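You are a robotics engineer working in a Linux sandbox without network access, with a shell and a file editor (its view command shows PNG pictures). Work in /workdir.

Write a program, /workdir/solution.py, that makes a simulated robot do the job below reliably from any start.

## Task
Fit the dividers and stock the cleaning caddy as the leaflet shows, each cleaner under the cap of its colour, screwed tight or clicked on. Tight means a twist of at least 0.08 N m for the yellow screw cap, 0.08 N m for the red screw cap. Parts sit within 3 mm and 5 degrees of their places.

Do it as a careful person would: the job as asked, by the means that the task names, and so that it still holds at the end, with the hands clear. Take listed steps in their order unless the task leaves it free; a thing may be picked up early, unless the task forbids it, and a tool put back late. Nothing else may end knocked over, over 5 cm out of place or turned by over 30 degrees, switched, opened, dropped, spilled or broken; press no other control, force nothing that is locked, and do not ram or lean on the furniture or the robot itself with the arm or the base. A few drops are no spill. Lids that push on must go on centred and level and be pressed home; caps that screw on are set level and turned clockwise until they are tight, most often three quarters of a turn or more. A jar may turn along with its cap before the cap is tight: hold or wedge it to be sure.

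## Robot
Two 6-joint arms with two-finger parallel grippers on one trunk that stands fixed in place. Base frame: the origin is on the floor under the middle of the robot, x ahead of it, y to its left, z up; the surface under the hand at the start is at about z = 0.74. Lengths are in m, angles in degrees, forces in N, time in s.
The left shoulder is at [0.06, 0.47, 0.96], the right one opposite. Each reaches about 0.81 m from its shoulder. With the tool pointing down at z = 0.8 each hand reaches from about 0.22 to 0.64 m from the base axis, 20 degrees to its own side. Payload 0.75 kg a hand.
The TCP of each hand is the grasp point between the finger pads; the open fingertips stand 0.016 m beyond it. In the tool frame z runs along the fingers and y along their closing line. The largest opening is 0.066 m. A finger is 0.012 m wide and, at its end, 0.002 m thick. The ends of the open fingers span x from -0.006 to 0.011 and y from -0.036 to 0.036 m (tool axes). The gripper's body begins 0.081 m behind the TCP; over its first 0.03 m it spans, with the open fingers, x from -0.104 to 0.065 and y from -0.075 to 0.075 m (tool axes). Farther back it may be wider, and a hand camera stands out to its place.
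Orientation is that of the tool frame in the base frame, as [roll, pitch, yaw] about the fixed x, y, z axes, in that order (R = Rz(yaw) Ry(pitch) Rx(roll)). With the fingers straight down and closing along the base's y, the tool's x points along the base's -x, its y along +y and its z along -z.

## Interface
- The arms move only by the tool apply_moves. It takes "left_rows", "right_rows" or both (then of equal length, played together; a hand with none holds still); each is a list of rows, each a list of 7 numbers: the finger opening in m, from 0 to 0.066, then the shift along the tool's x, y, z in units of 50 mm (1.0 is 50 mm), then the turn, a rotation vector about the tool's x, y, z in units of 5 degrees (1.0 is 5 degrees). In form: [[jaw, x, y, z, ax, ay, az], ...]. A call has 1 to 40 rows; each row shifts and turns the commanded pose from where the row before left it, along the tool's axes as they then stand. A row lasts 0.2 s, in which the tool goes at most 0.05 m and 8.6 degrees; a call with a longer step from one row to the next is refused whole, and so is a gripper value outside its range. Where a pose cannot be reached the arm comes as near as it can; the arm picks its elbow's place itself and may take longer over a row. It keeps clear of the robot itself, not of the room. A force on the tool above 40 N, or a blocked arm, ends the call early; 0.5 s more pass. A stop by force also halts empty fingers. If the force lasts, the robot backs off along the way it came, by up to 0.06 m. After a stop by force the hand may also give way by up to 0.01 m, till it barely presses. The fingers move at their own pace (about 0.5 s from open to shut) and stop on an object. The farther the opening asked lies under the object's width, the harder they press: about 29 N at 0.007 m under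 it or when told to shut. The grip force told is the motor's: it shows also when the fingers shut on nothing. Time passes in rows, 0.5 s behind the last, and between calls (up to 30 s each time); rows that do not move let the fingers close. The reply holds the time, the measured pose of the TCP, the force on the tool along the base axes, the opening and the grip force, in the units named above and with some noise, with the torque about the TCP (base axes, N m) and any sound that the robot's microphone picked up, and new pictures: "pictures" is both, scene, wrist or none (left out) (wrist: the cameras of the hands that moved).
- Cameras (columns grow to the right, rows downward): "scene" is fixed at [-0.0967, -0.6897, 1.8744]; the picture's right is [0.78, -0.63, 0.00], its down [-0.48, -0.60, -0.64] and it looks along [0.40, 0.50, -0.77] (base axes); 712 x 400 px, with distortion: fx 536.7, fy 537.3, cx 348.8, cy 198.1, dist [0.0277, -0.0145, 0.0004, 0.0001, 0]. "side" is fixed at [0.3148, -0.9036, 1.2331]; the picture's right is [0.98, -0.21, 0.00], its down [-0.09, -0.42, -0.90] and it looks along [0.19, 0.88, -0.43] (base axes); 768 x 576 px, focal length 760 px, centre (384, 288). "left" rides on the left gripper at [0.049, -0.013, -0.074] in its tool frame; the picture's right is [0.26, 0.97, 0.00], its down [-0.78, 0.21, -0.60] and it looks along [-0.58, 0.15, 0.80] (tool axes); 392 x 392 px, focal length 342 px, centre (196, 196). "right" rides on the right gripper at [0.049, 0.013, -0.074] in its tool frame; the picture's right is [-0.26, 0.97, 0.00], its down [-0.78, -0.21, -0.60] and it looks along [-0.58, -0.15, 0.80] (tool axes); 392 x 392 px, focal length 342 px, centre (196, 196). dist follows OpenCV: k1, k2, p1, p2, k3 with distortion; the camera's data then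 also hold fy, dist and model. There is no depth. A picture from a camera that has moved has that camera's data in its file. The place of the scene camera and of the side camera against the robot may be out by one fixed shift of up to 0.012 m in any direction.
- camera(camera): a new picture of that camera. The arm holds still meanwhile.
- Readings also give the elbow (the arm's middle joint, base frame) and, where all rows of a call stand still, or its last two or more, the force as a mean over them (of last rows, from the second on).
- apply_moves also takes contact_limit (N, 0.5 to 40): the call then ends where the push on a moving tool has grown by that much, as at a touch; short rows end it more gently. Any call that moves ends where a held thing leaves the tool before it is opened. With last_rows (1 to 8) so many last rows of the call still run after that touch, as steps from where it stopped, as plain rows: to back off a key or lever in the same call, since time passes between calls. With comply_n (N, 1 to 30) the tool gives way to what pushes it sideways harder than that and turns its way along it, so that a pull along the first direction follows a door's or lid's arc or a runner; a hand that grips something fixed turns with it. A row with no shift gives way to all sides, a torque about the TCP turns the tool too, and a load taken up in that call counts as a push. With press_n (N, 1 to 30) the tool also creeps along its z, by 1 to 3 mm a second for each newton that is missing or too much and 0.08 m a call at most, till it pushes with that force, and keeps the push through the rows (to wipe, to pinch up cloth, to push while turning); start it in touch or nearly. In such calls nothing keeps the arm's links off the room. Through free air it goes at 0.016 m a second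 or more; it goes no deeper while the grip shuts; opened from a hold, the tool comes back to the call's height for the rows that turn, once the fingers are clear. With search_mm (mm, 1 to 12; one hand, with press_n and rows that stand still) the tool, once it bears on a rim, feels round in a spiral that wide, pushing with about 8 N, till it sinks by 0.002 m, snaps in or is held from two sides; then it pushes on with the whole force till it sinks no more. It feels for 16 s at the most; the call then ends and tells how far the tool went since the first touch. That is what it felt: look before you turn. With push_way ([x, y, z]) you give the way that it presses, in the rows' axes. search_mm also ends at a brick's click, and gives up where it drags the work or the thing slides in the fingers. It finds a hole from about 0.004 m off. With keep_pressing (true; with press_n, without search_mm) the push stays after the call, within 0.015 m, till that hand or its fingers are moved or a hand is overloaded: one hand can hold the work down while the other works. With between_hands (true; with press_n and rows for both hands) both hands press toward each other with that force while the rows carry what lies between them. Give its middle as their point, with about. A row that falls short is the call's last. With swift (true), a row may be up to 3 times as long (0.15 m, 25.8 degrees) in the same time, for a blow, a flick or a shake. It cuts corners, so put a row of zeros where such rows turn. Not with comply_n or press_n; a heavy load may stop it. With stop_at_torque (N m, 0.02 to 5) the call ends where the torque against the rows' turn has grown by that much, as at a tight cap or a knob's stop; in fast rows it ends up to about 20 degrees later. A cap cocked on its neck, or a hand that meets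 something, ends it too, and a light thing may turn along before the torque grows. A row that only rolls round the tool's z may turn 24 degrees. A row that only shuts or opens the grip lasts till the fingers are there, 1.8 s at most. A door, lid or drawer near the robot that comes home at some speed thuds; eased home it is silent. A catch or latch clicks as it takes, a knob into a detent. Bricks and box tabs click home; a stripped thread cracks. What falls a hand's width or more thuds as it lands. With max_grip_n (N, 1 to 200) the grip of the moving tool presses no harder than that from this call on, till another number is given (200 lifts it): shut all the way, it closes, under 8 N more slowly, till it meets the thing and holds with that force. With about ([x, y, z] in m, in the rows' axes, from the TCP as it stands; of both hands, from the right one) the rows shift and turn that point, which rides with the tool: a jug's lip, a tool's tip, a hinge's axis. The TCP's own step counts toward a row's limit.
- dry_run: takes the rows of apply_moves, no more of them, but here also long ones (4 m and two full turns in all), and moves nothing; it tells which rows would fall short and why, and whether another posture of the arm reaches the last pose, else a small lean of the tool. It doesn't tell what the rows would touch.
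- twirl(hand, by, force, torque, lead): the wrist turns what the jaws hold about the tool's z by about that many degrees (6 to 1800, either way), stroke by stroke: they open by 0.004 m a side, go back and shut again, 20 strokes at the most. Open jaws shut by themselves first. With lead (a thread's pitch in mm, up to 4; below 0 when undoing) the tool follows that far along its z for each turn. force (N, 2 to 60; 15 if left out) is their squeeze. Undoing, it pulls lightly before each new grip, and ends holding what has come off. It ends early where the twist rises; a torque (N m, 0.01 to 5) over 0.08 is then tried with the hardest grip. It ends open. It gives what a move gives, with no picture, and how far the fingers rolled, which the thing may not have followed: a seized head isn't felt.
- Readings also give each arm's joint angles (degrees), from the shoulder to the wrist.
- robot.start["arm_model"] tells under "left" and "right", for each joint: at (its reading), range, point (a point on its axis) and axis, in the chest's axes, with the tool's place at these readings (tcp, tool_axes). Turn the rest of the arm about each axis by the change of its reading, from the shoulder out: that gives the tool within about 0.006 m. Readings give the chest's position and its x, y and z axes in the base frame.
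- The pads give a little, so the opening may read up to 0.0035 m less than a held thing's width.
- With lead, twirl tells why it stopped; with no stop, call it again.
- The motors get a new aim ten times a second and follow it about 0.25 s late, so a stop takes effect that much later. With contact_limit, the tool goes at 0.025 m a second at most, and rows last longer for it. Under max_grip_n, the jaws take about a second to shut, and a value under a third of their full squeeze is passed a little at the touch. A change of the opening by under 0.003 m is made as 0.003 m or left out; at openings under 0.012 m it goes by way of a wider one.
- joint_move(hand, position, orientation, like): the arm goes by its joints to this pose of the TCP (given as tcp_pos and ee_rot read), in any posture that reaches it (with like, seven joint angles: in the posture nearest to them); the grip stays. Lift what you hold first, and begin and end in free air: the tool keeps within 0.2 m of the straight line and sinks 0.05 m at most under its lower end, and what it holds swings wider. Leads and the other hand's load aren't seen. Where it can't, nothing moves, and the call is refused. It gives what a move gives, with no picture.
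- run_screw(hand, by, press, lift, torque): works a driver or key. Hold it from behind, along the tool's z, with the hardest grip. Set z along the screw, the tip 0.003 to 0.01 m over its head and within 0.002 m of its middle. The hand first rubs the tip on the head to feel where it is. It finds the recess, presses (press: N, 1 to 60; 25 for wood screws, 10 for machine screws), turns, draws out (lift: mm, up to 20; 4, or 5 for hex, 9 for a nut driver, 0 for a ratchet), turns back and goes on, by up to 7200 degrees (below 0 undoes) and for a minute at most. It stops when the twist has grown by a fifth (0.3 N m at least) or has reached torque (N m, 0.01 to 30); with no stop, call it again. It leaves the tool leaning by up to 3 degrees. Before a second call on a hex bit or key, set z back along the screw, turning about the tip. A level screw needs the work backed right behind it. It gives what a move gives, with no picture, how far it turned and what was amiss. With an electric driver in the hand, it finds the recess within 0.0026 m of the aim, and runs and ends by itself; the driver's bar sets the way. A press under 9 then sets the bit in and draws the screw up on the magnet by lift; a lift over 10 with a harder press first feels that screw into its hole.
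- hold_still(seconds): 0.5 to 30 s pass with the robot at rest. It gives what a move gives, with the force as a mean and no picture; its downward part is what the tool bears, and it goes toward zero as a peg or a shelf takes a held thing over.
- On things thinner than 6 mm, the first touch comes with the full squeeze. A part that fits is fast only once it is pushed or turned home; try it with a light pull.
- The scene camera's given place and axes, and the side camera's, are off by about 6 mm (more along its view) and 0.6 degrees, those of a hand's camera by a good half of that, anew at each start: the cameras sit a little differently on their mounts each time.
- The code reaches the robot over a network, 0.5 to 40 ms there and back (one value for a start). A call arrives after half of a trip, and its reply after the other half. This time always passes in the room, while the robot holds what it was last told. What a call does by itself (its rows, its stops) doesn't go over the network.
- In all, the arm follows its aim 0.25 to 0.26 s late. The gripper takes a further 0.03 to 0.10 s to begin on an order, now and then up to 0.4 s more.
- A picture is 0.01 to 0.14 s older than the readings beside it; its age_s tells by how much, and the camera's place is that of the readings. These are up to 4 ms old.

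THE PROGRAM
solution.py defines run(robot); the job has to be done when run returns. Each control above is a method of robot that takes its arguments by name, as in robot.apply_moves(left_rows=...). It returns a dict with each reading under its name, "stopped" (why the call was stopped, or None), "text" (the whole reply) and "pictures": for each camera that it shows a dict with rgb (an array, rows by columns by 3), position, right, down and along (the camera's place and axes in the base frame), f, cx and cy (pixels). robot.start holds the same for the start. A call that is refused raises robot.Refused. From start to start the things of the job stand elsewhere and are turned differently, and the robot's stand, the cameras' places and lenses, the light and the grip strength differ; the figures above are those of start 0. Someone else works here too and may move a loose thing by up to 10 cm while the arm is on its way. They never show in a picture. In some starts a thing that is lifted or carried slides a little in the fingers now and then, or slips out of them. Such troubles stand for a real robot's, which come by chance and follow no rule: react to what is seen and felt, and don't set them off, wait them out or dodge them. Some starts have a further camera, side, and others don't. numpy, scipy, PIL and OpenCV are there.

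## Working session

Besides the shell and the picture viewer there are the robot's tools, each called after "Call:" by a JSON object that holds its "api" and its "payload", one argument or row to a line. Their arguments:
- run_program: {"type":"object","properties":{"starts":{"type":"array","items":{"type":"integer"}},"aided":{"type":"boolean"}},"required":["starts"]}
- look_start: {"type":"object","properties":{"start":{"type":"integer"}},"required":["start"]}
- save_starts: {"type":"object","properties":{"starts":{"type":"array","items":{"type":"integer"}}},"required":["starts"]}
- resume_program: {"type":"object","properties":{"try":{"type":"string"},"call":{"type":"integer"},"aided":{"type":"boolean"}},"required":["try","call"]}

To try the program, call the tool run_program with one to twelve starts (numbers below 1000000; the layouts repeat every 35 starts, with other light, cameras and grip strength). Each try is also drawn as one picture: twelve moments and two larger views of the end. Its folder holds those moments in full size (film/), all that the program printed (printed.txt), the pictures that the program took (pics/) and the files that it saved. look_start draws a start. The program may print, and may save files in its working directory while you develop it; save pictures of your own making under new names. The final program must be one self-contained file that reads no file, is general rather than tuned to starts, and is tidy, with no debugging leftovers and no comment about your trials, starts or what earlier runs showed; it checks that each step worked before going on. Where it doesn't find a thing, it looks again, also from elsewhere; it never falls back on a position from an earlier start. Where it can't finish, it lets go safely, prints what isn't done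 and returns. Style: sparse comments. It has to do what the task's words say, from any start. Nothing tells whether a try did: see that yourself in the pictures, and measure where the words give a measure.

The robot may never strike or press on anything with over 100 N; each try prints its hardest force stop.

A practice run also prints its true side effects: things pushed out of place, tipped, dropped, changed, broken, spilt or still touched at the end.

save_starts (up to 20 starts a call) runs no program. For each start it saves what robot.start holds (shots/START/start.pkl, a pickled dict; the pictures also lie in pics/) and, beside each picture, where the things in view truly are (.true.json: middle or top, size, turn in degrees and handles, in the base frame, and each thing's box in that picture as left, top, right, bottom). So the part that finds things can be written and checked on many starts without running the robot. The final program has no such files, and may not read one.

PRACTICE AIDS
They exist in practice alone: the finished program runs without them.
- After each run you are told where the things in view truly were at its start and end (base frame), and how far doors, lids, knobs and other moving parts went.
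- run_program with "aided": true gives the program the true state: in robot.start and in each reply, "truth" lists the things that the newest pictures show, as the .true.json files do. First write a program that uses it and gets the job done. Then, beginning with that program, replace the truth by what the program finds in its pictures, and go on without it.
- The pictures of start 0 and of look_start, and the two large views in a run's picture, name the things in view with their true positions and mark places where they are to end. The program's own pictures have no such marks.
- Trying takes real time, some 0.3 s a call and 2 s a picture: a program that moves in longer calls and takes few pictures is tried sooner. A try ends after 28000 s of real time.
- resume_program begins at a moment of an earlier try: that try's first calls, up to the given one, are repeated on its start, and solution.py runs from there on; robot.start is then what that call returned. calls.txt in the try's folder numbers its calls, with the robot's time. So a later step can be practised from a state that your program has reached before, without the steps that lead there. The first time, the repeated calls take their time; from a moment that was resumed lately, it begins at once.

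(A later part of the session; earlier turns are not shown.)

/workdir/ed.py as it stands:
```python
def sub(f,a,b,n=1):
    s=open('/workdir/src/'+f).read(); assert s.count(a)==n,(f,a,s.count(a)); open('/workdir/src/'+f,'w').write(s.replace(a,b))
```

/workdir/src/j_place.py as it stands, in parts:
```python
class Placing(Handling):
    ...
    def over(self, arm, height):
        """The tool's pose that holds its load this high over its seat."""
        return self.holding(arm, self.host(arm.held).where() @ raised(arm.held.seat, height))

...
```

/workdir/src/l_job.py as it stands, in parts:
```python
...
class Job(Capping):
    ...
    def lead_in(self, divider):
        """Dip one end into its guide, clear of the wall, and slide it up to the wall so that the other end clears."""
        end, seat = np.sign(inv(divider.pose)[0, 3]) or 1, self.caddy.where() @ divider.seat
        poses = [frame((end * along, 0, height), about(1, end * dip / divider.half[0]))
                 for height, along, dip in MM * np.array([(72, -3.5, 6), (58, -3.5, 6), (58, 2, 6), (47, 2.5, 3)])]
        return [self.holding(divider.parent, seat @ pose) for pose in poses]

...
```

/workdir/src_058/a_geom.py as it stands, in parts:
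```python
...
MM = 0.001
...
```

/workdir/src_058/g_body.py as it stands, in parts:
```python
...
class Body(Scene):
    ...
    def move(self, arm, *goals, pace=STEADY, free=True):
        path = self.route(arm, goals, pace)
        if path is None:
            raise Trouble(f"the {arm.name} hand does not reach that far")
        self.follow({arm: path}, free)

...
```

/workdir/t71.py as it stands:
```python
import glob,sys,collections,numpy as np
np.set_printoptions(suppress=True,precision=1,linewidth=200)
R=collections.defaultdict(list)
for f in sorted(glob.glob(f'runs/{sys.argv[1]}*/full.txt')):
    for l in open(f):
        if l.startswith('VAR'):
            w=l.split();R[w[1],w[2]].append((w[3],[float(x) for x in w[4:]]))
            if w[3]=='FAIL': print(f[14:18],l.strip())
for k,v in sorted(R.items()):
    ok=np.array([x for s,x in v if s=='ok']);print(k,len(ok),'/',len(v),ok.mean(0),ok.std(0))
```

Call:
{"api": "run_program", "payload": {
  "starts": [4102,4105,4106],
  "aided": true
}}

```text
start 4102: the program ran to its end; ended at 700 s after 575 calls; force stops 0; side effects: none; picture: runs/061_start4102/film.png
truly, at the start (base frame, m): cleaning caddy middle [0.511, -0.09, 0.771], turned -89.0 degrees; long divider middle [0.668, 0.17, 0.772], turned -90.0 degrees; short divider middle [0.628, 0.17, 0.772], turned -90.0 degrees; short divider middle [0.588, 0.17, 0.772], turned -90.0 degrees; yellow bottle middle [0.492, -0.455, 0.8], turned -90.0 degrees; blue can middle [0.492, -0.295, 0.807], turned -90.0 degrees; orange can middle [0.588, -0.375, 0.807], turned -90.0 degrees; green shaker middle [0.588, -0.455, 0.792], turned -90.0 degrees; purple shaker middle [0.588, -0.295, 0.792], turned -90.0 degrees; red bottle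 middle [0.492, -0.375, 0.8], turned -90.0 degrees; yellow screw cap middle [0.464, 0.189, 0.753], turned 89.0 degrees; blue spray cap middle [0.526, 0.092, 0.76], turned -90.0 degrees; orange spray cap middle [0.448, 0.248, 0.76], turned -90.0 degrees; green shaker lid middle [0.526, 0.17, 0.751], turned -90.0 degrees; purple shaker lid middle [0.448, 0.092, 0.751], turned -90.0 degrees; red screw cap middle [0.526, 0.248, 0.753], turned -90.0 degrees
truly, at the end (base frame, m): cleaning caddy middle [0.318, 0.027, 0.771], turned -93.0 degrees; long divider middle [0.317, 0.027, 0.772], turned -93.0 degrees; short divider middle [0.316, -0.008, 0.772], turned -3.0 degrees; short divider middle [0.319, 0.062, 0.772], turned 177.0 degrees; yellow bottle middle [0.492, -0.455, 0.8], turned -90.0 degrees; blue can middle [0.492, -0.295, 0.807], turned -90.0 degrees; orange can middle [0.588, -0.375, 0.807], turned -90.0 degrees; green shaker middle [0.588, -0.455, 0.792], turned -90.0 degrees; purple shaker middle [0.588, -0.295, 0.792], turned -90.0 degrees; red bottle middle [0.492, -0.375, 0.8], turned -90.0 degrees; yellow screw cap middle [0.459, 0.188, 0.753], turned 90.0 degrees; blue spray cap middle [0.519, 0.092, 0.76], turned -89.0 degrees; orange spray cap middle [0.442, 0.247, 0.76], turned -89.0 degrees; green shaker lid middle [0.519, 0.17, 0.751], turned -89.0 degrees; purple shaker lid middle [0.444, 0.091, 0.751], turned -89.0 degrees; red screw cap middle [0.518, 0.248, 0.753], turned -89.0 degrees
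{}

start 4105: the program ran to its end; ended at 772 s after 690 calls; force stops 0; side effects: none; picture: runs/061_start4105/film.png
truly, at the start (base frame, m): cleaning caddy middle [0.487, -0.075, 0.771], turned 165.0 degrees; long divider middle [0.668, 0.17, 0.772], turned -90.0 degrees; short divider middle [0.628, 0.17, 0.772], turned -90.0 degrees; short divider middle [0.588, 0.17, 0.772], turned -90.0 degrees; yellow bottle middle [0.492, -0.455, 0.8], turned -90.0 degrees; blue can middle [0.492, -0.295, 0.807], turned -90.0 degrees; orange can middle [0.588, -0.375, 0.807], turned -90.0 degrees; green shaker middle [0.588, -0.455, 0.792], turned -90.0 degrees; purple shaker middle [0.588, -0.295, 0.792], turned -90.0 degrees; red bottle middle [0.492, -0.375, 0.8], turned -90.0 degrees; yellow screw cap middle [0.445, 0.241, 0.753], turned -45.0 degrees; blue spray cap middle [0.526, 0.092, 0.76], turned -90.0 degrees; orange spray cap middle [0.413, 0.34, 0.756], turned -5.0 degrees; green shaker lid middle [0.526, 0.17, 0.751], turned -90.0 degrees; purple shaker lid middle [0.448, 0.092, 0.751], turned -90.0 degrees; red screw cap middle [0.526, 0.248, 0.753], turned -90.0 degrees
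truly, at the end (base frame, m): cleaning caddy middle [0.324, 0.046, 0.771], turned -89.0 degrees; long divider middle [0.324, 0.046, 0.772], turned -89.0 degrees; short divider middle [0.325, 0.012, 0.772], turned 1.0 degrees; short divider middle [0.323, 0.081, 0.772], turned -179.0 degrees; yellow bottle middle [0.492, -0.455, 0.8], turned -90.0 degrees; blue can middle [0.492, -0.295, 0.807], turned -90.0 degrees; orange can middle [0.588, -0.375, 0.807], turned -90.0 degrees; green shaker middle [0.588, -0.455, 0.792], turned -90.0 degrees; purple shaker middle [0.588, -0.295, 0.792], turned -90.0 degrees; red bottle middle [0.492, -0.375, 0.8], turned -90.0 degrees; yellow screw cap middle [0.437, 0.24, 0.753], turned -45.0 degrees; blue spray cap middle [0.519, 0.097, 0.76], turned -96.0 degrees; orange spray cap middle [0.413, 0.34, 0.756], turned -5.0 degrees; green shaker lid middle [0.517, 0.17, 0.751], turned -89.0 degrees; purple shaker lid middle [0.442, 0.091, 0.751], turned -89.0 degrees; red screw cap middle [0.515, 0.248, 0.753], turned -90.0 degrees
{'the short divider 1 does not come over its place': 3}

start 4106: the program ran to its end; ended at 728 s after 622 calls; force stops 0; side effects: none; picture: runs/061_start4106/film.png
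truly, at the start (base frame, m): cleaning caddy middle [0.55, -0.137, 0.771], turned -14.0 degrees; long divider middle [0.718, 0.17, 0.772], turned -90.0 degrees; short divider middle [0.678, 0.17, 0.772], turned -90.0 degrees; short divider middle [0.638, 0.17, 0.772], turned -90.0 degrees; yellow bottle middle [0.542, -0.455, 0.8], turned -90.0 degrees; blue can middle [0.542, -0.295, 0.807], turned -90.0 degrees; orange can middle [0.638, -0.375, 0.807], turned -90.0 degrees; green shaker middle [0.638, -0.455, 0.792], turned -90.0 degrees; purple shaker middle [0.638, -0.295, 0.792], turned -90.0 degrees; red bottle middle [0.542, -0.375, 0.8], turned -90.0 degrees; yellow screw cap middle [0.498, 0.17, 0.753], turned -90.0 degrees; blue spray cap middle [0.576, 0.092, 0.76], turned -90.0 degrees; orange spray cap middle [0.508, 0.341, 0.756], turned -108.0 degrees; green shaker lid middle [0.576, 0.17, 0.751], turned -90.0 degrees; purple shaker lid middle [0.498, 0.092, 0.751], turned -90.0 degrees; red screw cap middle [0.576, 0.248, 0.753], turned -90.0 degrees
truly, at the end (base frame, m): cleaning caddy middle [0.321, 0.053, 0.771], turned -95.0 degrees; long divider middle [0.321, 0.053, 0.772], turned -96.0 degrees; short divider middle [0.317, 0.019, 0.772], turned -5.0 degrees; short divider middle [0.324, 0.086, 0.772], turned 175.0 degrees; yellow bottle middle [0.542, -0.455, 0.8], turned -90.0 degrees; blue can middle [0.542, -0.295, 0.807], turned -90.0 degrees; orange can middle [0.638, -0.375, 0.807], turned -90.0 degrees; green shaker middle [0.638, -0.455, 0.792], turned -90.0 degrees; purple shaker middle [0.638, -0.295, 0.792], turned -90.0 degrees; red bottle middle [0.542, -0.375, 0.8], turned -90.0 degrees; yellow screw cap middle [0.479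, 0.162, 0.753], turned -86.0 degrees; blue spray cap middle [0.562, 0.09, 0.76], turned -86.0 degrees; orange spray cap middle [0.508, 0.341, 0.756], turned -108.0 degrees; green shaker lid middle [0.557, 0.168, 0.751], turned -86.0 degrees; purple shaker lid middle [0.485, 0.084, 0.751], turned -86.0 degrees; red screw cap middle [0.551, 0.245, 0.753], turned -86.0 degrees
{}
```

```bash
cd /workdir && python3 t71.py 061
```

```text
4102 VAR s1 E FAIL -6.0 1.7 50.4 0.5 8.1 0.1 -0.0 -1.4
4105 VAR lr G FAIL -4.0 -1.8 51.3 -0.8 4.4 0.9 1.6 -0.1
4105 VAR s1 E FAIL 6.1 -2.9 56.7 -1.2 -2.4 0.4 0.3 -0.1
4105 VAR s1 F FAIL 5.2 -4.2 56.7 -1.3 -1.8 0.0 0.3 -0.4
4105 VAR s1 A FAIL 6.3 -6.4 56.9 -2.0 -4.3 0.5 0.4 -0.3
4105 VAR s1 F FAIL 5.2 -4.1 56.4 -1.5 -2.1 0.1 0.7 -0.2
4105 VAR s1 A FAIL 8.0 -6.2 57.2 -1.9 -3.0 0.6 -0.3 0.0
4105 VAR s1 G FAIL 4.1 -1.9 50.8 -1.3 -7.5 -1.8 2.1 -2.2
4105 VAR s1 E FAIL 5.8 -4.1 56.9 -6.4 -3.4 0.6 -0.2 0.0
('lr', 'C') 12 / 12 [-0.9 -0.3 42.5 -0.   0.1 -0.   1.4  2.1] [1.  0.4 1.3 0.1 0.2 0.1 0.6 1.1]
('lr', 'G') 11 / 12 [-1.1 -0.7 44.2 -0.1  0.2 -0.   1.1  0.1] [0.4 0.3 0.8 0.2 0.2 0.1 0.7 1. ]
('s1', 'A') 9 / 11 [-0.6  0.3 43.5  0.  -0.   0.1 -0.3 -0.5] [0.4 0.4 1.2 0.2 0.4 0.2 0.8 0.3]
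('s1', 'E') 9 / 12 [-0.6  0.7 42.4  0.1 -0.3  0.2 -0.3 -0.7] [0.5 0.5 0.9 0.2 0.7 0.2 0.8 0.7]
('s1', 'F') 9 / 11 [-0.8  0.7 43.6  0.2  0.1  0.2  0.3 -0.8] [0.3 0.5 1.8 0.1 0.2 0.2 0.7 0.4]
('s1', 'G') 10 / 11 [-0.8  0.2 42.8  0.1 -0.   0.2  0.  -0.8] [0.2 0.5 1.4 0.2 0.2 0.2 1.3 0.8]
('s2', 'A') 12 / 12 [-0.8 -0.2 42.  -0.2  0.2 -0.   0.9  0.1] [0.6 0.4 1.3 0.2 0.3 0.2 0.5 0.4]
('s2', 'E') 12 / 12 [-0.4 -0.1 41.7 -0.1  0.2  0.   0.8  0.3] [0.7 0.7 0.9 0.2 0.3 0.2 0.6 0.3]
('s2', 'F') 12 / 12 [-0.7  0.  40.1 -0.  -0.1 -0.1  0.5  0.6] [0.7 0.8 1.5 0.2 0.2 0.2 0.6 0.4]
('s2', 'G') 12 / 12 [-0.7 -0.5 40.6  0.  -0.   0.1  1.6  0.7] [0.8 0.5 1.3 0.2 0.3 0.2 0.9 0.5]
```

```bash
cd /workdir && grep -n "def lead_in" -A60 src/l_job.py && cat x14.py
```

```text
70:    def lead_in(self, divider):
71-        """Dip one end into its guide, clear of the wall, and slide it up to the wall so that the other end clears."""
72-        end, seat = np.sign(inv(divider.pose)[0, 3]) or 1, self.caddy.where() @ divider.seat
73-        poses = [frame((end * along, 0, height), about(1, end * dip / divider.half[0]))
74-                 for height, along, dip in MM * np.array([(72, -3.5, 6), (58, -3.5, 6), (58, 2, 6), (47, 2.5, 3)])]
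75-        return [self.holding(divider.parent, seat @ pose) for pose in poses]
76-
77-    def fit_divider(self, divider):
78-        if divider.fallen and divider.parent is None:
79-            self.retrieve(divider)
80-        elif divider.origin is None:
81-            self.bring_in_reach(divider)
82-        if divider.parent in self.arms and divider.seat is None:
83-            self.hand_over(divider.parent)
84-        if not self.seated(divider):
85-            arm = divider.parent if divider.parent in self.arms else self.left
86-            self.take(arm, divider, 0.04, DIVIDER_RISE)
87-            self.bring(arm, DIVIDER_RISE)
88-            self.line_up(arm, 0.072, 1.8 * MM)
89-            for height, way in ((0.042, self.lead_in(divider)), (0.022, ()), (0.004, ())):
90-                self.move(arm, *way, self.over(arm, height), pace=0.004, free=False)
91-                self.caddy.loosen(spread(2 if way else 1, 0, 0, 0.7))
92-                divider.slide(0.25)
93-                self.watch(divider)
94-                print('   off',self.off(divider,divider.seat)/U)  # dbg
95-                off = self.off(divider, divider.seat)
96-                if off[2] > max(height, 0.022) + 0.01 or norm(off[3:5]) > 3.5 * DEG:
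97-                    raise Trouble(f"the {divider.name} does not go down")
98-            self.let_go(arm, self.caddy)
99-            divider.put(divider.seat, spread(1, 2.5, 1.2, 0.7), self.caddy)
100-            self.watch(divider)
101-            print('   END off',self.off(divider,divider.seat)/U)  # dbg
102-            if not self.seated(divider):
103-                raise Trouble(f"the {divider.name} is not down in its place")
104-        divider.put(self.seats(divider)[0][1], spread(0.4, 0.3, 0.4, 0.2), self.caddy)
105-        divider.fast = True
106-
107-    def off_cell(self, cleaner):
108-        return self.off(cleaner, self.seats(cleaner)[0][1])
109-
110-    def in_cell(self, cleaner):
111-        off = self.off_cell(cleaner)
112-        return cleaner.parent not in self.arms and norm(off[:2]) < 0.015 and off[2] < 0.01
113-
114-    def centred(self, cleaner, within):
115-        off = self.off_cell(cleaner)
116-        print('   END off',cleaner.name,off/U)  # dbg
117-        return self.in_cell(cleaner) and norm(off[:2]) < within and abs(off[5]) < within / MM * 1.5 * DEG
118-
119-    def stock(self, cleaner):
120-        arm = self.right
121-        self.stand_up(arm, cleaner)
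122-        if not self.in_cell(cleaner):
123-            self.take(arm, cleaner, 0.03, 0.075)
124-            self.bring(arm, 0.075)
125-            cleaner.slide(0.4)
126-            self.watch(cleaner)
127-            self.bring(arm, 0.075)
128-            self.line_up(arm, 0.073, 3 * MM)
129-            for height, pace in ((0.04, 0.005), (0.007, SLOW)):
130-                self.move(arm, self.over(arm, height), pace=pace, free=False)
# lead-in variants, then stop after the dividers
VAR={'A':[[(72,-3.5,6),(58,-3.5,6),(58,2,6),(47,2.5,3),(42,0,0)]],
     'E':[[(72,-3,4),(59,-3,4),(58,2,4),(50,2,3),(42,0.5,0)]],
     'F':[[(72,-3.5,6),(60,-3.5,6),(60,2.5,6),(56,2.5,3),(48,2,0),(42,0.5,0)]],
     'G':[[(72,-3,6),(59,-3,6),(58,3.5,6),(52,3.5,0),(42,1,0)]],
     'B':[[(72,-2.5,6),(58,-2.5,6),(59,4,6)],[(47,4,3),(42,1.5,0)]],
     'C':[[(74,-2.5,8),(62,-2.5,8),(54,4.5,8),(45,4.5,7),(42,1.5,0)]],
     'D':[[(72,-2,6),(59,-2,6),(58,4.5,6),(47,4.5,5),(42,1.5,0)]]}
_fit=Job.fit_divider
def fit_divider(s,d):
    if not hasattr(d,'todo'): d.todo=list('CG'*4 if d is s.dividers[0] else 'AEFG'*4);s.rng.shuffle(d.todo)
    arm=s.left
    if d.origin is None and not d.fallen: s.bring_in_reach(d)
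    while d.todo and not d.fallen:
        v=d.todo.pop()
        s.take(arm,d,0.04,DIVIDER_RISE);s.bring(arm,DIVIDER_RISE);s.line_up(arm,0.072,1.8*MM)
        end,seat=np.sign(inv(d.pose)[0,3]) or 1,s.caddy.where()@d.seat;c0=s.caddy.where()
        for part in VAR[v]:
            s.move(arm,*[s.holding(arm,seat@frame((end*a,0,h),about(1,end*dip/d.half[0]))) for h,a,dip in MM*np.array(part)],pace=0.004,free=False)
        s.caddy.loosen(spread(2,0,0,0.7));d.slide(0.25);s.watch(d)
        off=s.off(d,d.seat);loc=gap(np.eye(4),inv(s.caddy.where()@d.seat)@d.where())/U*(end,end,1,end,end,1)
        print('VAR',d.name[0]+d.name[-1],v,'FAIL' if off[2]>0.052 or norm(off[3:5])>3.5*DEG else 'ok',*loc.round(1),*(gap(c0,s.caddy.where())[:2]/MM).round(1))
        s.move(arm,s.drawn_in(arm,raised(arm.where(),0.05)),pace=0.01,free=False)
        s.caddy.loosen(spread(2,0,0,0.7))
    _fit(s,d)
Job.fit_divider=fit_divider
_steps=Job.steps
def steps(s):
    for st in _steps(s):
        if st[1] in s.cleaners: return
        yield st
Job.steps=steps
```

```bash
cd /workdir && wc -l src/*.py && cat src/l_job.py
```

```text
   129 src/a_geom.py
    82 src/b_things.py
   239 src/c_pic.py
   113 src/d_belief.py
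   151 src/e_arm.py
   326 src/f_scene.py
   276 src/g_body.py
   114 src/h_search.py
   247 src/i_handle.py
   145 src/j_place.py
   243 src/jj_retrieve.py
    74 src/jk_right.py
   165 src/k_caps.py
   306 src/l_job.py
  2610 total
BENCH = standing(0.3, 0.03, TABLE, -np.pi / 2)
ATTEMPTS = 9


class Job(Capping):
    """The leaflet's steps, each checked and tried again if need be."""

    tray_place = None

    def hand_for(self, thing):
        return self.left if thing in self.caps + self.dividers else self.right

    def at_bench(self, slack):
        off = gap(self.caddy.where(), BENCH)
        return self.caddy.parent is None and norm(off[:2]) < 0.012 * slack and abs(off[5]) < 6 * DEG * slack

    def fetch_caddy(self, caddy):
        """Bring the caddy to where both hands reach it upright, its label to the front."""
        arm, eye = self.right, self.left
        for _ in range(4):
            if arm.held is None:
                if self.at_bench(1) or not self.label_known:
                    self.find_label()
                if self.at_bench(1) and self.label_known:
                    return
                turn = wrap(heading(BENCH) - heading(caddy.where()))
                places = [(200 * f, standing(*BENCH[:3, 3] + (0.05 * f, -0.1 * f, 0), heading(BENCH) - f * turn))
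                          for f in (0, 0.3, 0.6, 1)]
                grip, caddy.seat = self.choose(arm, caddy, places, 0.03, 0.03)
                self.travel(eye, self.home(eye))
                self.pick(arm, caddy, grip, 0.03)
            place, routes = caddy.seat, []
            for x, y, lift in product((0.34, 0.38, 0.3), (-0.04, -0.09, 0.02), (0.03, 0.05)):
                vias = [standing(x, y, TABLE + lift, heading(T)) for T in (caddy.where(), place)]
                path = self.route(arm, [self.holding(arm, T) for T in vias + [raised(place, lift)]], STEADY)
                if path:
                    routes.append((min(0.01, *(self.clearance(arm, arm.reached(q)) for q in path)), path))
            if not routes:
                raise Trouble("the caddy has no way to go")
            print('   caddy room',max(r[0] for r in routes))  # dbg
            self.follow({arm: max(routes, key=lambda route: route[0])[1]})
            if eye.held is None:
                self.post(arm, caddy, caddy.centre(), [self.holding(arm, place), arm.where()])
            self.look(eye, [caddy])
            self.move(arm, self.holding(arm, raised(place, 0.008)), pace=SLOW)
            self.look(eye, [caddy])
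            self.move(arm, self.holding(arm, place), pace=0.005, free=False)
            self.let_go(arm, None)
            self.stand(caddy, TABLE, spread(3, 0.2, 0.1, 2))
            self.watch(caddy)
        raise Trouble("the caddy is not at the work place with its label to the front")

    def bring_in_reach(self, divider):
        """Draw the tray nearer if a slanted grip would jam a divider in its clips; slide it back for the last."""
        arm, last = self.left, self.dividers[2]
        upright = [grip.tool for grip in self.grips(arm, divider) if abs(grip.tool[2, 1]) < 10 * DEG]
        for _ in range(3):
            T, beyond = divider.where(), 0
            away = T[:3, 1] * (1, 1, 0) * np.sign((T[:3, 3] - arm.shoulder) @ T[:3, 1])
            while beyond < 0.1 and all(arm.joints(frame(-beyond * away) @ T @ G, 3 * DEG) is None for G in upright):
                beyond += 0.003
            drawn = (self.tray_place - last.centre()) @ away
            if divider is not last and beyond > 0.01:
                self.slide_tray(-(0.7 * beyond + 0.008) * away)
            elif divider is last and drawn > 0.035:
                self.slide_tray((drawn - 0.02) * away)
            else:
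                return

    def lead_in(self, divider):
        """Dip one end into its guide, clear of the wall, and slide it up to the wall so that the other end clears."""
        end, seat = np.sign(inv(divider.pose)[0, 3]) or 1, self.caddy.where() @ divider.seat
        poses = [frame((end * along, 0, height), about(1, end * dip / divider.half[0]))
                 for height, along, dip in MM * np.array([(72, -3.5, 6), (58, -3.5, 6), (58, 2, 6), (47, 2.5, 3)])]
        return [self.holding(divider.parent, seat @ pose) for pose in poses]

    def fit_divider(self, divider):
        if divider.fallen and divider.parent is None:
            self.retrieve(divider)
        elif divider.origin is None:
            self.bring_in_reach(divider)
        if divider.parent in self.arms and divider.seat is None:
            self.hand_over(divider.parent)
        if not self.seated(divider):
            arm = divider.parent if divider.parent in self.arms else self.left
            self.take(arm, divider, 0.04, DIVIDER_RISE)
            self.bring(arm, DIVIDER_RISE)
            self.line_up(arm, 0.072, 1.8 * MM)
            for height, way in ((0.042, self.lead_in(divider)), (0.022, ()), (0.004, ())):
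                self.move(arm, *way, self.over(arm, height), pace=0.004, free=False)
                self.caddy.loosen(spread(2 if way else 1, 0, 0, 0.7))
                divider.slide(0.25)
                self.watch(divider)
                print('   off',self.off(divider,divider.seat)/U)  # dbg
                off = self.off(divider, divider.seat)
                if off[2] > max(height, 0.022) + 0.01 or norm(off[3:5]) > 3.5 * DEG:
                    raise Trouble(f"the {divider.name} does not go down")
            self.let_go(arm, self.caddy)
            divider.put(divider.seat, spread(1, 2.5, 1.2, 0.7), self.caddy)
            self.watch(divider)
            print('   END off',self.off(divider,divider.seat)/U)  # dbg
            if not self.seated(divider):
                raise Trouble(f"the {divider.name} is not down in its place")
        divider.put(self.seats(divider)[0][1], spread(0.4, 0.3, 0.4, 0.2), self.caddy)
        divider.fast = True

    def off_cell(self, cleaner):
        return self.off(cleaner, self.seats(cleaner)[0][1])

    def in_cell(self, cleaner):
        off = self.off_cell(cleaner)
        return cleaner.parent not in self.arms and norm(off[:2]) < 0.015 and off[2] < 0.01

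    def centred(self, cleaner, within):
        off = self.off_cell(cleaner)
        print('   END off',cleaner.name,off/U)  # dbg
        return self.in_cell(cleaner) and norm(off[:2]) < within and abs(off[5]) < within / MM * 1.5 * DEG

    def stock(self, cleaner):
        arm = self.right
        self.stand_up(arm, cleaner)
        if not self.in_cell(cleaner):
            self.take(arm, cleaner, 0.03, 0.075)
            self.bring(arm, 0.075)
            cleaner.slide(0.4)
            self.watch(cleaner)
            self.bring(arm, 0.075)
            self.line_up(arm, 0.073, 3 * MM)
            for height, pace in ((0.04, 0.005), (0.007, SLOW)):
                self.move(arm, self.over(arm, height), pace=pace, free=False)
                self.caddy.loosen(spread(1, 0, 0, 0.5))
                print('   in',self.off(cleaner,cleaner.seat)/U)  # dbg
                if self.off(cleaner, cleaner.seat)[2] > height + 0.01:
                    raise Trouble(f"the {cleaner.name} does not go down")
            self.set_down(arm)
        self.centred(cleaner, MM)  # dbg
        if not self.in_cell(cleaner):
            raise Trouble(f"the {cleaner.name} is not in its cell")
        cleaner.hand_to(self.caddy)

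    def centre(self, cleaner):
        """Lift a closed cleaner a little by its cap, and stand it square in the middle of its cell."""
        tries, lead = 0, np.zeros(3)
        while not self.centred(cleaner, (1.6 + 0.12 * tries) * MM):
            if tries == 4:
                raise Trouble(f"the {cleaner.name} is not in the middle of its cell")
            if tries:  # aim off by a part of the last miss
                miss = self.off_cell(cleaner)[:3] @ self.caddy.where()[:3, :3] * (1, 1, 0)
                lead -= np.clip(0.4 * miss, -1.5 * MM, 1.5 * MM)
            self.take(self.left, cleaner, 0.007, 0.007)
            cleaner.seat = frame(lead) @ cleaner.seat
            self.bring(self.left, 0.007)
            self.set_down(self.left)
            tries += 1

    def inspect(self, caddy):
        """Measure the stocked caddy from four sides, and put right what the fingers have nudged."""
        closed = [cleaner for cleaner, cap in zip(self.cleaners, self.caps) if cap.fast]
        for k in range(4):
            self.stand(caddy, TABLE, spread(3, 0.2, 0.02, 2))
            for cleaner in closed:
                self.stand(cleaner, CADDY_FLOOR, spread(2, 0.3, 0.02, 2))
                self.fasten(self.cap_on(cleaner))
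            found = set()
            for arm, turn in product(self.arms, (35, -35)):
                target = carry(caddy.where(), (0.03 * arm.side, 0, 0.08))
                self.travel(arm, self.vantage(arm, target, self.bearing(arm, target) + turn * DEG, -10 * DEG, 0.27))
                found |= {thing for thing, share in self.look(arm, [caddy, *self.caps]).items() if share > GOOD_FIT}
            for thing in [caddy, *closed]:
                if not found & {thing, self.cap_on(thing)}:
                    raise Trouble(f"the {thing.name} is not seen where it should be")
            astray = [cleaner for cleaner in closed if not self.centred(cleaner, (1.75 + 0.15 * k) * MM)]
            if not astray:
                return
            for cleaner in astray:
                self.centre(cleaner)
        raise Trouble("not every cleaner stays in the middle of its cell")

    def after_slip(self, arm):
        """An open cleaner may still hang by its neck; any other load is taken to stand below the fingers."""
        thing = arm.held
        if thing in self.cleaners and not self.cap_on(thing) and arm.width > 5 * MM:
            slid = thing.height - 0.007 - carry(inv(thing.pose), TIP)[2]
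            thing.pose, arm.gripped = thing.pose @ frame(-slid * UP), arm.width
            thing.slide(1)
            if thing.where()[2, 3] > TABLE + TRAY + 0.012:
                return
        print(f"the {thing.name} slipped out")
        arm.held, thing.fallen = None, thing in self.dividers
        thing.hand_to(None)
        self.stand(thing, TABLE if thing is self.caddy else TABLE + TRAY, spread(10, 2, 0.2, 10))

    def come_clear(self):
        """Let go of what has slipped or was missed, and raise both hands; a closed cleaner stays in its cell."""
        for arm in self.arms:
            if arm.held and self.cap_on(arm.held):
                with suppress(Trouble):
                    if not arm.slipped():
                        self.move(arm, self.over(arm, 0), pace=0.004, free=False)
                self.leave_in_cell(arm)
            elif arm.slipped():
                self.after_slip(arm)
        for arm in self.arms:
            if arm.held is None:
                self.jaws(arm, arm.width + 0.011)
            self.back_off(arm, 0.03 if arm.where()[2, 3] > 0.88 else 0.06)
            if arm.held is None:
                self.jaws(arm, OPEN)

    def free_hand(self, arm):
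        (self.hand_over if arm.held.fallen else self.put_back)(arm)

    def recover(self, thing, afresh):
        """Find the thing and its host again; afresh, a held thing gets a new grip, and a divider may have fallen."""
        self.come_clear()
        if afresh:
            if thing in self.dividers and thing.parent not in self.arms:
                thing.fallen = True
                thing.hand_to(None)
            for arm in [arm for arm in self.arms if arm.held]:
                self.free_hand(arm)
            for arm in self.arms:
                self.belief.fade(arm.slots[:12], 1, ARM_ERRORS / 3)
        if self.caddy.parent is None:
            self.seek(self.right, self.caddy)
            if not self.label_known:
                self.find_label()
        for lost in [lost for lost in (self.host(thing), thing) if lost is not self.caddy]:
            if not any(map(lost.rides_on, self.arms)) and not (self.cap_on(lost) if lost.parent else lost.fallen):
                self.seek(self.hand_for(lost), lost)
        if thing is not self.caddy and not self.at_bench(4) and not any(map(self.in_cell, self.cleaners)):
            if self.right.held not in (None, self.caddy):
                self.free_hand(self.right)
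            self.fetch_caddy(self.caddy)

    def attempt(self, step, thing):
        self.sides, self.failed = [], []
        for k in range(ATTEMPTS):
            try:
                if k:
                    self.recover(thing, afresh=k % 3 == 0)
                step(thing)
                return True
            except (Trouble, np.linalg.LinAlgError) as trouble:
                print(f"trouble: {trouble}")
                tr(self,thing.name.split()[0])  # dbg
        return False

    def prepare(self, _):
        self.survey()
        for thing in self.things:
            if thing.pose is None:
                self.seek(self.hand_for(thing), thing)
        self.tray_place = self.dividers[2].centre()

    def steps(self):
        """What to do, with what, how it is called, and whether the later steps depend on it."""
        yield self.prepare, self.caddy, "find the things", True
        yield self.fetch_caddy, self.caddy, "bring the caddy to the work place", True
        for divider in self.dividers:
            yield self.fit_divider, divider, f"fit the {divider.name}", True
        for cleaner in self.cleaners:
            yield self.stock, cleaner, f"stock the {cleaner.name}", True
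        for cleaner, cap in zip(self.cleaners, self.caps):
            yield self.screw_on if cap.kind == "screw cap" else self.click_on, cap, f"close the {cleaner.name}", False
            if cap.fast:
                yield self.centre, cleaner, f"centre the {cleaner.name}", False
        yield self.inspect, self.caddy, "check the stocked caddy", False

    def empty_hands(self):
        self.come_clear()
        for arm in self.arms:
            with suppress(Trouble):
                if arm.held and not arm.held.fallen:
                    self.put_back(arm)
            if arm.held:
                down = [arm.jaw, *(arm.where()[:3, :3].T @ -UP * 0.1).tolist(), 0, 0, 0]
                self.call("apply_moves", **{arm.name + "_rows": [down] * 40}, contact_limit=15)
                arm.aim = arm.read
                self.release(arm, None)
                self.back_off(arm, 0.08)

    def work(self):
        """Go through the steps and take the hands away; returns what is left undone."""
        undone, stuck = [], False
        for step, thing, name, needed in self.steps():
            if stuck:
                undone.append(name)
            elif not self.attempt(step, thing):
                undone.append(name)
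                try:
                    self.empty_hands()
                    stuck = needed
                except Trouble:
                    stuck = True
        for arm in self.arms:
            try:
                self.travel(arm, self.home(arm))
            except Trouble:
                undone.append(f"take the {arm.name} hand away")
        return undone


def run(robot):
    undone = Job(robot).work()
    print("not done: " + "; ".join(undone) if undone else "the caddy is stocked")
```

```bash
cd /workdir && python3 - <<'E'
from ed import sub
sub('l_job.py','''ATTEMPTS = 9
''','''ATTEMPTS = 9
# a divider's way into its guides: height over its seat, shift towards the leading end and dip of that end, in mm
LONG_LEAD_IN = ((74, -2.5, 8), (62, -2.5, 8), (54, 4.5, 8), (45, 4.5, 7), (42, 1.5, 0))
SHORT_LEAD_IN = ((72, -3, 6), (59, -3, 6), (58, 3.5, 6), (52, 3.5, 0), (42, 1, 0))
''')
sub('l_job.py','''                 for height, along, dip in MM * np.array([(72, -3.5, 6), (58, -3.5, 6), (58, 2, 6), (47, 2.5, 3)])]
''','''                 for height, along, dip in MM * np.array(LONG_LEAD_IN if divider is self.dividers[0] else SHORT_LEAD_IN)]
''')
sub('l_job.py','''            for height, way in ((0.042, self.lead_in(divider)), (0.022, ()), (0.004, ())):
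                self.move(arm, *way, self.over(arm, height), pace=0.004, free=False)
''','''            for height, way in ((0.042, self.lead_in(divider)), (0.022, None), (0.004, None)):
                self.move(arm, *way or [self.over(arm, height)], pace=0.004, free=False)
''')
E
python3 t71.py 060 2>&1 | tail -20; python3 t71.py 061 2>&1 | tail -30; ls runs | tail -30
```

```text
4102 VAR s2 D FAIL -0.6 1.6 51.8 -0.5 5.7 -1.5 2.8 -2.4
4103 VAR lr B FAIL -3.2 -1.8 50.5 -0.3 4.5 0.8 1.7 -0.1
4103 VAR s1 D FAIL -1.3 1.8 52.8 -1.2 4.7 -2.1 2.9 -3.6
4103 VAR s1 C FAIL -1.4 0.6 49.5 -1.2 8.3 -1.2 2.0 0.3
4104 VAR lr A FAIL -3.8 -2.8 49.3 -0.1 4.8 1.3 1.7 -0.2
4104 VAR s1 C FAIL -2.7 0.5 49.8 -0.2 7.5 -0.9 1.7 0.6
4104 VAR s1 B FAIL -3.5 -0.1 45.5 0.6 8.8 -0.4 -1.0 1.9
4104 VAR s2 A FAIL -7.5 3.2 47.3 0.2 10.5 -1.6 -4.5 0.3
('lr', 'A') 14 / 16 [-1.1 -0.6 42.6  0.   0.1  0.1  0.3  0.2] [0.9 0.4 1.  0.2 0.1 0.2 0.5 0.9]
('lr', 'B') 15 / 16 [-0.7 -0.5 42.5  0.1 -0.1 -0.   0.3  1.2] [0.9 0.5 0.9 0.3 0.5 0.1 0.4 0.7]
('lr', 'C') 16 / 16 [-1.2 -0.4 42.8  0.1  0.1 -0.   0.6  2.2] [1.  0.5 1.  0.2 0.1 0.1 0.5 1. ]
('lr', 'D') 16 / 16 [-1.4 -0.3 43.6  0.1  0.8 -0.   0.6  2.2] [1.1 0.5 1.4 0.2 1.  0.1 0.6 0.9]
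('s1', 'A') 8 / 8 [-0.8 -0.2 41.3 -0.1  0.2  0.  -0.   0.6] [0.5 0.5 1.  0.2 0.2 0.2 0.9 0.7]
('s1', 'B') 5 / 8 [-0.4 -0.3 42.1 -0.   0.2 -0.1  1.4  0.2] [0.9 0.3 0.9 0.3 0.2 0.1 0.5 0.8]
('s1', 'C') 5 / 8 [-0.7  0.2 41.1  0.2  0.1  0.3  0.1  1.3] [0.5 0.5 1.  0.2 0.3 0.5 1.7 0.7]
('s1', 'D') 5 / 8 [-1.2 -0.2 41.9 -0.1  0.4  0.   1.6  0.8] [0.3 0.6 1.2 0.2 0.6 0.3 1.6 0.6]
('s2', 'A') 7 / 8 [-1.   0.7 42.5 -0.   0.2  0.1 -0.2  0.5] [0.4 1.4 1.1 0.3 0.1 0.1 0.5 0.9]
('s2', 'B') 8 / 8 [ 0.   1.  42.9 -0.2 -0.   0.  -0.5  0.2] [1.  1.3 0.6 0.1 0.5 0.3 1.6 0.6]
('s2', 'C') 7 / 7 [-1.   0.8 42.9 -0.2  0.1  0.2 -0.8  0.3] [0.2 1.5 0.7 0.2 0.1 0.2 2.9 0.5]
('s2', 'D') 4 / 8 [-0.9  2.  43.1 -0.2  0.   0.1 -3.2  0.4] [0.2 0.6 1.1 0.1 0.1 0.1 0.6 1. ]
4102 VAR s1 E FAIL -6.0 1.7 50.4 0.5 8.1 0.1 -0.0 -1.4
4105 VAR lr G FAIL -4.0 -1.8 51.3 -0.8 4.4 0.9 1.6 -0.1
4105 VAR s1 E FAIL 6.1 -2.9 56.7 -1.2 -2.4 0.4 0.3 -0.1
4105 VAR s1 F FAIL 5.2 -4.2 56.7 -1.3 -1.8 0.0 0.3 -0.4
4105 VAR s1 A FAIL 6.3 -6.4 56.9 -2.0 -4.3 0.5 0.4 -0.3
4105 VAR s1 F FAIL 5.2 -4.1 56.4 -1.5 -2.1 0.1 0.7 -0.2
4105 VAR s1 A FAIL 8.0 -6.2 57.2 -1.9 -3.0 0.6 -0.3 0.0
4105 VAR s1 G FAIL 4.1 -1.9 50.8 -1.3 -7.5 -1.8 2.1 -2.2
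4105 VAR s1 E FAIL 5.8 -4.1 56.9 -6.4 -3.4 0.6 -0.2 0.0
('lr', 'C') 12 / 12 [-0.9 -0.3 42.5 -0.   0.1 -0.   1.4  2.1] [1.  0.4 1.3 0.1 0.2 0.1 0.6 1.1]
('lr', 'G') 11 / 12 [-1.1 -0.7 44.2 -0.1  0.2 -0.   1.1  0.1] [0.4 0.3 0.8 0.2 0.2 0.1 0.7 1. ]
('s1', 'A') 9 / 11 [-0.6  0.3 43.5  0.  -0.   0.1 -0.3 -0.5] [0.4 0.4 1.2 0.2 0.4 0.2 0.8 0.3]
('s1', 'E') 9 / 12 [-0.6  0.7 42.4  0.1 -0.3  0.2 -0.3 -0.7] [0.5 0.5 0.9 0.2 0.7 0.2 0.8 0.7]
('s1', 'F') 9 / 11 [-0.8  0.7 43.6  0.2  0.1  0.2  0.3 -0.8] [0.3 0.5 1.8 0.1 0.2 0.2 0.7 0.4]
('s1', 'G') 10 / 11 [-0.8  0.2 42.8  0.1 -0.   0.2  0.  -0.8] [0.2 0.5 1.4 0.2 0.2 0.2 1.3 0.8]
('s2', 'A') 12 / 12 [-0.8 -0.2 42.  -0.2  0.2 -0.   0.9  0.1] [0.6 0.4 1.3 0.2 0.3 0.2 0.5 0.4]
('s2', 'E') 12 / 12 [-0.4 -0.1 41.7 -0.1  0.2  0.   0.8  0.3] [0.7 0.7 0.9 0.2 0.3 0.2 0.6 0.3]
('s2', 'F') 12 / 12 [-0.7  0.  40.1 -0.  -0.1 -0.1  0.5  0.6] [0.7 0.8 1.5 0.2 0.2 0.2 0.6 0.4]
('s2', 'G') 12 / 12 [-0.7 -0.5 40.6  0.  -0.   0.1  1.6  0.7] [0.8 0.5 1.3 0.2 0.3 0.2 0.9 0.5]
055_start6023
055_start6024
056_start6018
056_start6020
057_start6011
057_start6013
057_start6016
057_start6018
057_start6019
057_start6020
058_start6025
058_start6026
058_start6027
058_start6028
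058_start6029
058_start6030
058_start6031
058_start6032
058_start6033
058_start6034
058_start6035
058_start6036
059_start6033
060_start4101
060_start4102
060_start4103
060_start4104
061_start4102
061_start4105
061_start4106
```

```bash
cd /workdir && cat src/h_search.py && grep -n "def survey" -A50 src/*.py | head -90
```

```text
# views over the table: the point in their middle, and the hand's turn and lean in degrees
SURVEY = {"left": ((0.54, 0.13, 0), (0.47, 0.27, -10), (0.45, 0.08, 15), (0.65, 0.15, -45, 10)),
          "right": ((0.55, -0.38, 0), (0.56, -0.35, 35), (0.52, -0.13, 0), (0.52, -0.1, -35))}


class Search(Body):
    """Finding the things."""

    def overview(self, arm, x, y, turn=0, lean=-8):
        target = np.array([x, y, TABLE + 0.03])
        return self.vantage(arm, target, self.bearing(arm, target) + turn * DEG, lean * DEG, 0.38)

    def study(self, arm, pic, wanted):
        if any(divider.pose is None or divider in wanted for divider in self.racked()):
            self.find_rack(arm, pic)
        shares = self.observe(arm, pic, self.known(), self.things)
        missing = [thing for thing in self.loose(self.caps + self.cleaners) if thing.pose is None or thing.doubted]
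        for thing in dict.fromkeys(missing + wanted):
            enough = CLEAR_FIT if thing in self.loose(self.cleaners) else GOOD_FIT
            if shares.get(thing, 0) < enough and self.find(arm, pic, thing):
                shares[thing] = 1.0
        return shares

    def find_rack(self, arm, pic):
        """In their tray's clips the dividers hide each other's borders, so they are first found as one."""
        clips = {divider: y for divider, y in zip(self.dividers, CLIPS) if divider in self.racked()}
        before, self.rack.solids = {divider: divider.pose for divider in clips}, rack_shape(clips)
        for divider in clips:
            divider.pose = None
        found = self.find(arm, pic, self.rack)
        for divider, y in clips.items():
            divider.pose = before[divider]
            if found:
                divider.put(standing(0, y * MM, 0), spread(1.5, 0.5, 0.7, 0.5), self.rack)
                divider.hand_to(None)

    def calibrate(self, arm, shots):
        """The fingers show where the camera sits on the hand; the picture that agrees best with the rest is used."""
        fits = []
        for pic in shots:
            arm.took(pic)
            fits.append(self.fit_fingers(arm, pic))
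        fits = [fit for fit in fits if fit[2] and fit[2].share > 0.6]
        if fits:
            self.belief.fuse(*min(fits, key=lambda a: sum(norm((a[2].step - b[2].step)[:3]) for b in fits)))

    def survey(self):
        """Look over the table. The pictures are gone through twice, as the first pass finds the wrists' errors."""
        shots = {arm: [] for arm in self.arms}
        for arm in self.arms:
            arm.jaw = OPEN
        for k in range(4):
            self.follow({arm: self.way_to(arm, self.overview(arm, *SURVEY[arm.name][k])) for arm in self.arms})
            for arm in self.arms:
                shots[arm].append(self.snap(arm))
        for arm in self.arms:
            arm.gains = white_balance(shots[arm])
            shots[arm] = [Picture(data, arm.gains) for data in shots[arm]]
            self.calibrate(arm, shots[arm])
        prior = self.belief.P.copy()
        for _ in range(2):
            self.belief.P = prior.copy()
            for thing in [*self.things, self.rack]:
                thing.pose = None
            for arm in self.arms:
                arm.errors[[0, *range(6, 18)]] = 0
            for k in range(4):
                for arm in self.arms:
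                    arm.took(shots[arm][k])
                for arm in self.arms:
                    pic = shots[arm][k]
                    shares = self.study(arm, pic, [])
                    if self.caddy.pose is None or shares.get(self.caddy, 1) < GOOD_FIT:
                        shares[self.caddy] = float(self.find(arm, pic, self.caddy))
                    self.read_label(arm, pic, shares)

    def read_label(self, arm, pic, shares):
        side = self.label_side(arm, pic) if shares.get(self.caddy, 0) > GOOD_FIT else 0
        if side:
            self.label_known = True
            self.caddy.pose = self.caddy.pose @ standing(0, 0, 0, (side < 0) * np.pi)
        return side != 0

    def seek(self, arm, thing):
        """Look for a thing around its last known place, then all over the table."""
        arm = self.other(arm) if arm.held else arm
        spots = [] if thing.pose is None else [(*thing.centre()[:2], turn) for turn in (0, 40, -40)]
        tries = [(arm, spot) for spot in spots + list(SURVEY[arm.name])]
        tries += [(each, (x, -y * each.side, turn)) for each in (arm, self.other(arm))
                  for x, y, turn in product((0.55, 0.33), (0.1, 0.28, 0.45), (-25, 25))]
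        for each, spot in tries:
            if each.held:
                continue
            try:
                self.travel(each, self.overview(each, *spot))
            except Trouble:
                continue
            if self.study(each, self.shoot(each), [thing]).get(thing, 0) > GOOD_FIT:
                return
        raise Trouble(f"the {thing.name} cannot be found")

    def find_label(self):
        """Look at the caddy's long walls until one of them tells where the label is."""
        eyes = [arm for arm in (self.right, self.left) if arm.held is None]
        for eye, distance, turn in product(eyes, (0.28, 0.34), (0, np.pi)):
            ahead = self.bearing(eye, self.caddy.centre())
            facing = ahead + wrap(heading(self.caddy.where()) + np.pi / 2 - ahead, np.pi) + turn
            try:
                self.travel(eye, self.vantage(eye, self.caddy.centre(), wrap(facing), 0, distance))
            except Trouble:
                continue
            pic = self.shoot(eye)
            if self.read_label(eye, pic, self.study(eye, pic, [self.caddy])):
                return
src/h_search.py:47:    def survey(self):
src/h_search.py-48-        """Look over the table. The pictures are gone through twice, as the first pass finds the wrists' errors."""
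src/h_search.py-49-        shots = {arm: [] for arm in self.arms}
src/h_search.py-50-        for arm in self.arms:
src/h_search.py-51-            arm.jaw = OPEN
src/h_search.py-52-        for k in range(4):
src/h_search.py-53-            self.follow({arm: self.way_to(arm, self.overview(arm, *SURVEY[arm.name][k])) for arm in self.arms})
src/h_search.py-54-            for arm in self.arms:
src/h_search.py-55-                shots[arm].append(self.snap(arm))
src/h_search.py-56-        for arm in self.arms:
src/h_search.py-57-            arm.gains = white_balance(shots[arm])
src/h_search.py-58-            shots[arm] = [Picture(data, arm.gains) for data in shots[arm]]
src/h_search.py-59-            self.calibrate(arm, shots[arm])
src/h_search.py-60-        prior = self.belief.P.copy()
src/h_search.py-61-        for _ in range(2):
src/h_search.py-62-            self.belief.P = prior.copy()
src/h_search.py-63-            for thing in [*self.things, self.rack]:
src/h_search.py-64-                thing.pose = None
src/h_search.py-65-            for arm in self.arms:
src/h_search.py-66-                arm.errors[[0, *range(6, 18)]] = 0
src/h_search.py-67-            for k in range(4):
src/h_search.py-68-                for arm in self.arms:
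src/h_search.py-69-                    arm.took(shots[arm][k])
src/h_search.py-70-                for arm in self.arms:
src/h_search.py-71-                    pic = shots[arm][k]
src/h_search.py-72-                    shares = self.study(arm, pic, [])
src/h_search.py-73-                    if self.caddy.pose is None or shares.get(self.caddy, 1) < GOOD_FIT:
src/h_search.py-74-                        shares[self.caddy] = float(self.find(arm, pic, self.caddy))
src/h_search.py-75-                    self.read_label(arm, pic, shares)
src/h_search.py-76-
src/h_search.py-77-    def read_label(self, arm, pic, shares):
src/h_search.py-78-        side = self.label_side(arm, pic) if shares.get(self.caddy, 0) > GOOD_FIT else 0
src/h_search.py-79-        if side:
src/h_search.py-80-            self.label_known = True
src/h_search.py-81-            self.caddy.pose = self.caddy.pose @ standing(0, 0, 0, (side < 0) * np.pi)
src/h_search.py-82-        return side != 0
src/h_search.py-83-
src/h_search.py-84-    def seek(self, arm, thing):
src/h_search.py-85-        """Look for a thing around its last known place, then all over the table."""
src/h_search.py-86-        arm = self.other(arm) if arm.held else arm
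src/h_search.py-87-        spots = [] if thing.pose is None else [(*thing.centre()[:2], turn) for turn in (0, 40, -40)]
src/h_search.py-88-        tries = [(arm, spot) for spot in spots + list(SURVEY[arm.name])]
src/h_search.py-89-        tries += [(each, (x, -y * each.side, turn)) for each in (arm, self.other(arm))
src/h_search.py-90-                  for x, y, turn in product((0.55, 0.33), (0.1, 0.28, 0.45), (-25, 25))]
src/h_search.py-91-        for each, spot in tries:
src/h_search.py-92-            if each.held:
src/h_search.py-93-                continue
src/h_search.py-94-            try:
src/h_search.py-95-                self.travel(each, self.overview(each, *spot))
src/h_search.py-96-            except Trouble:
src/h_search.py-97-                continue
```

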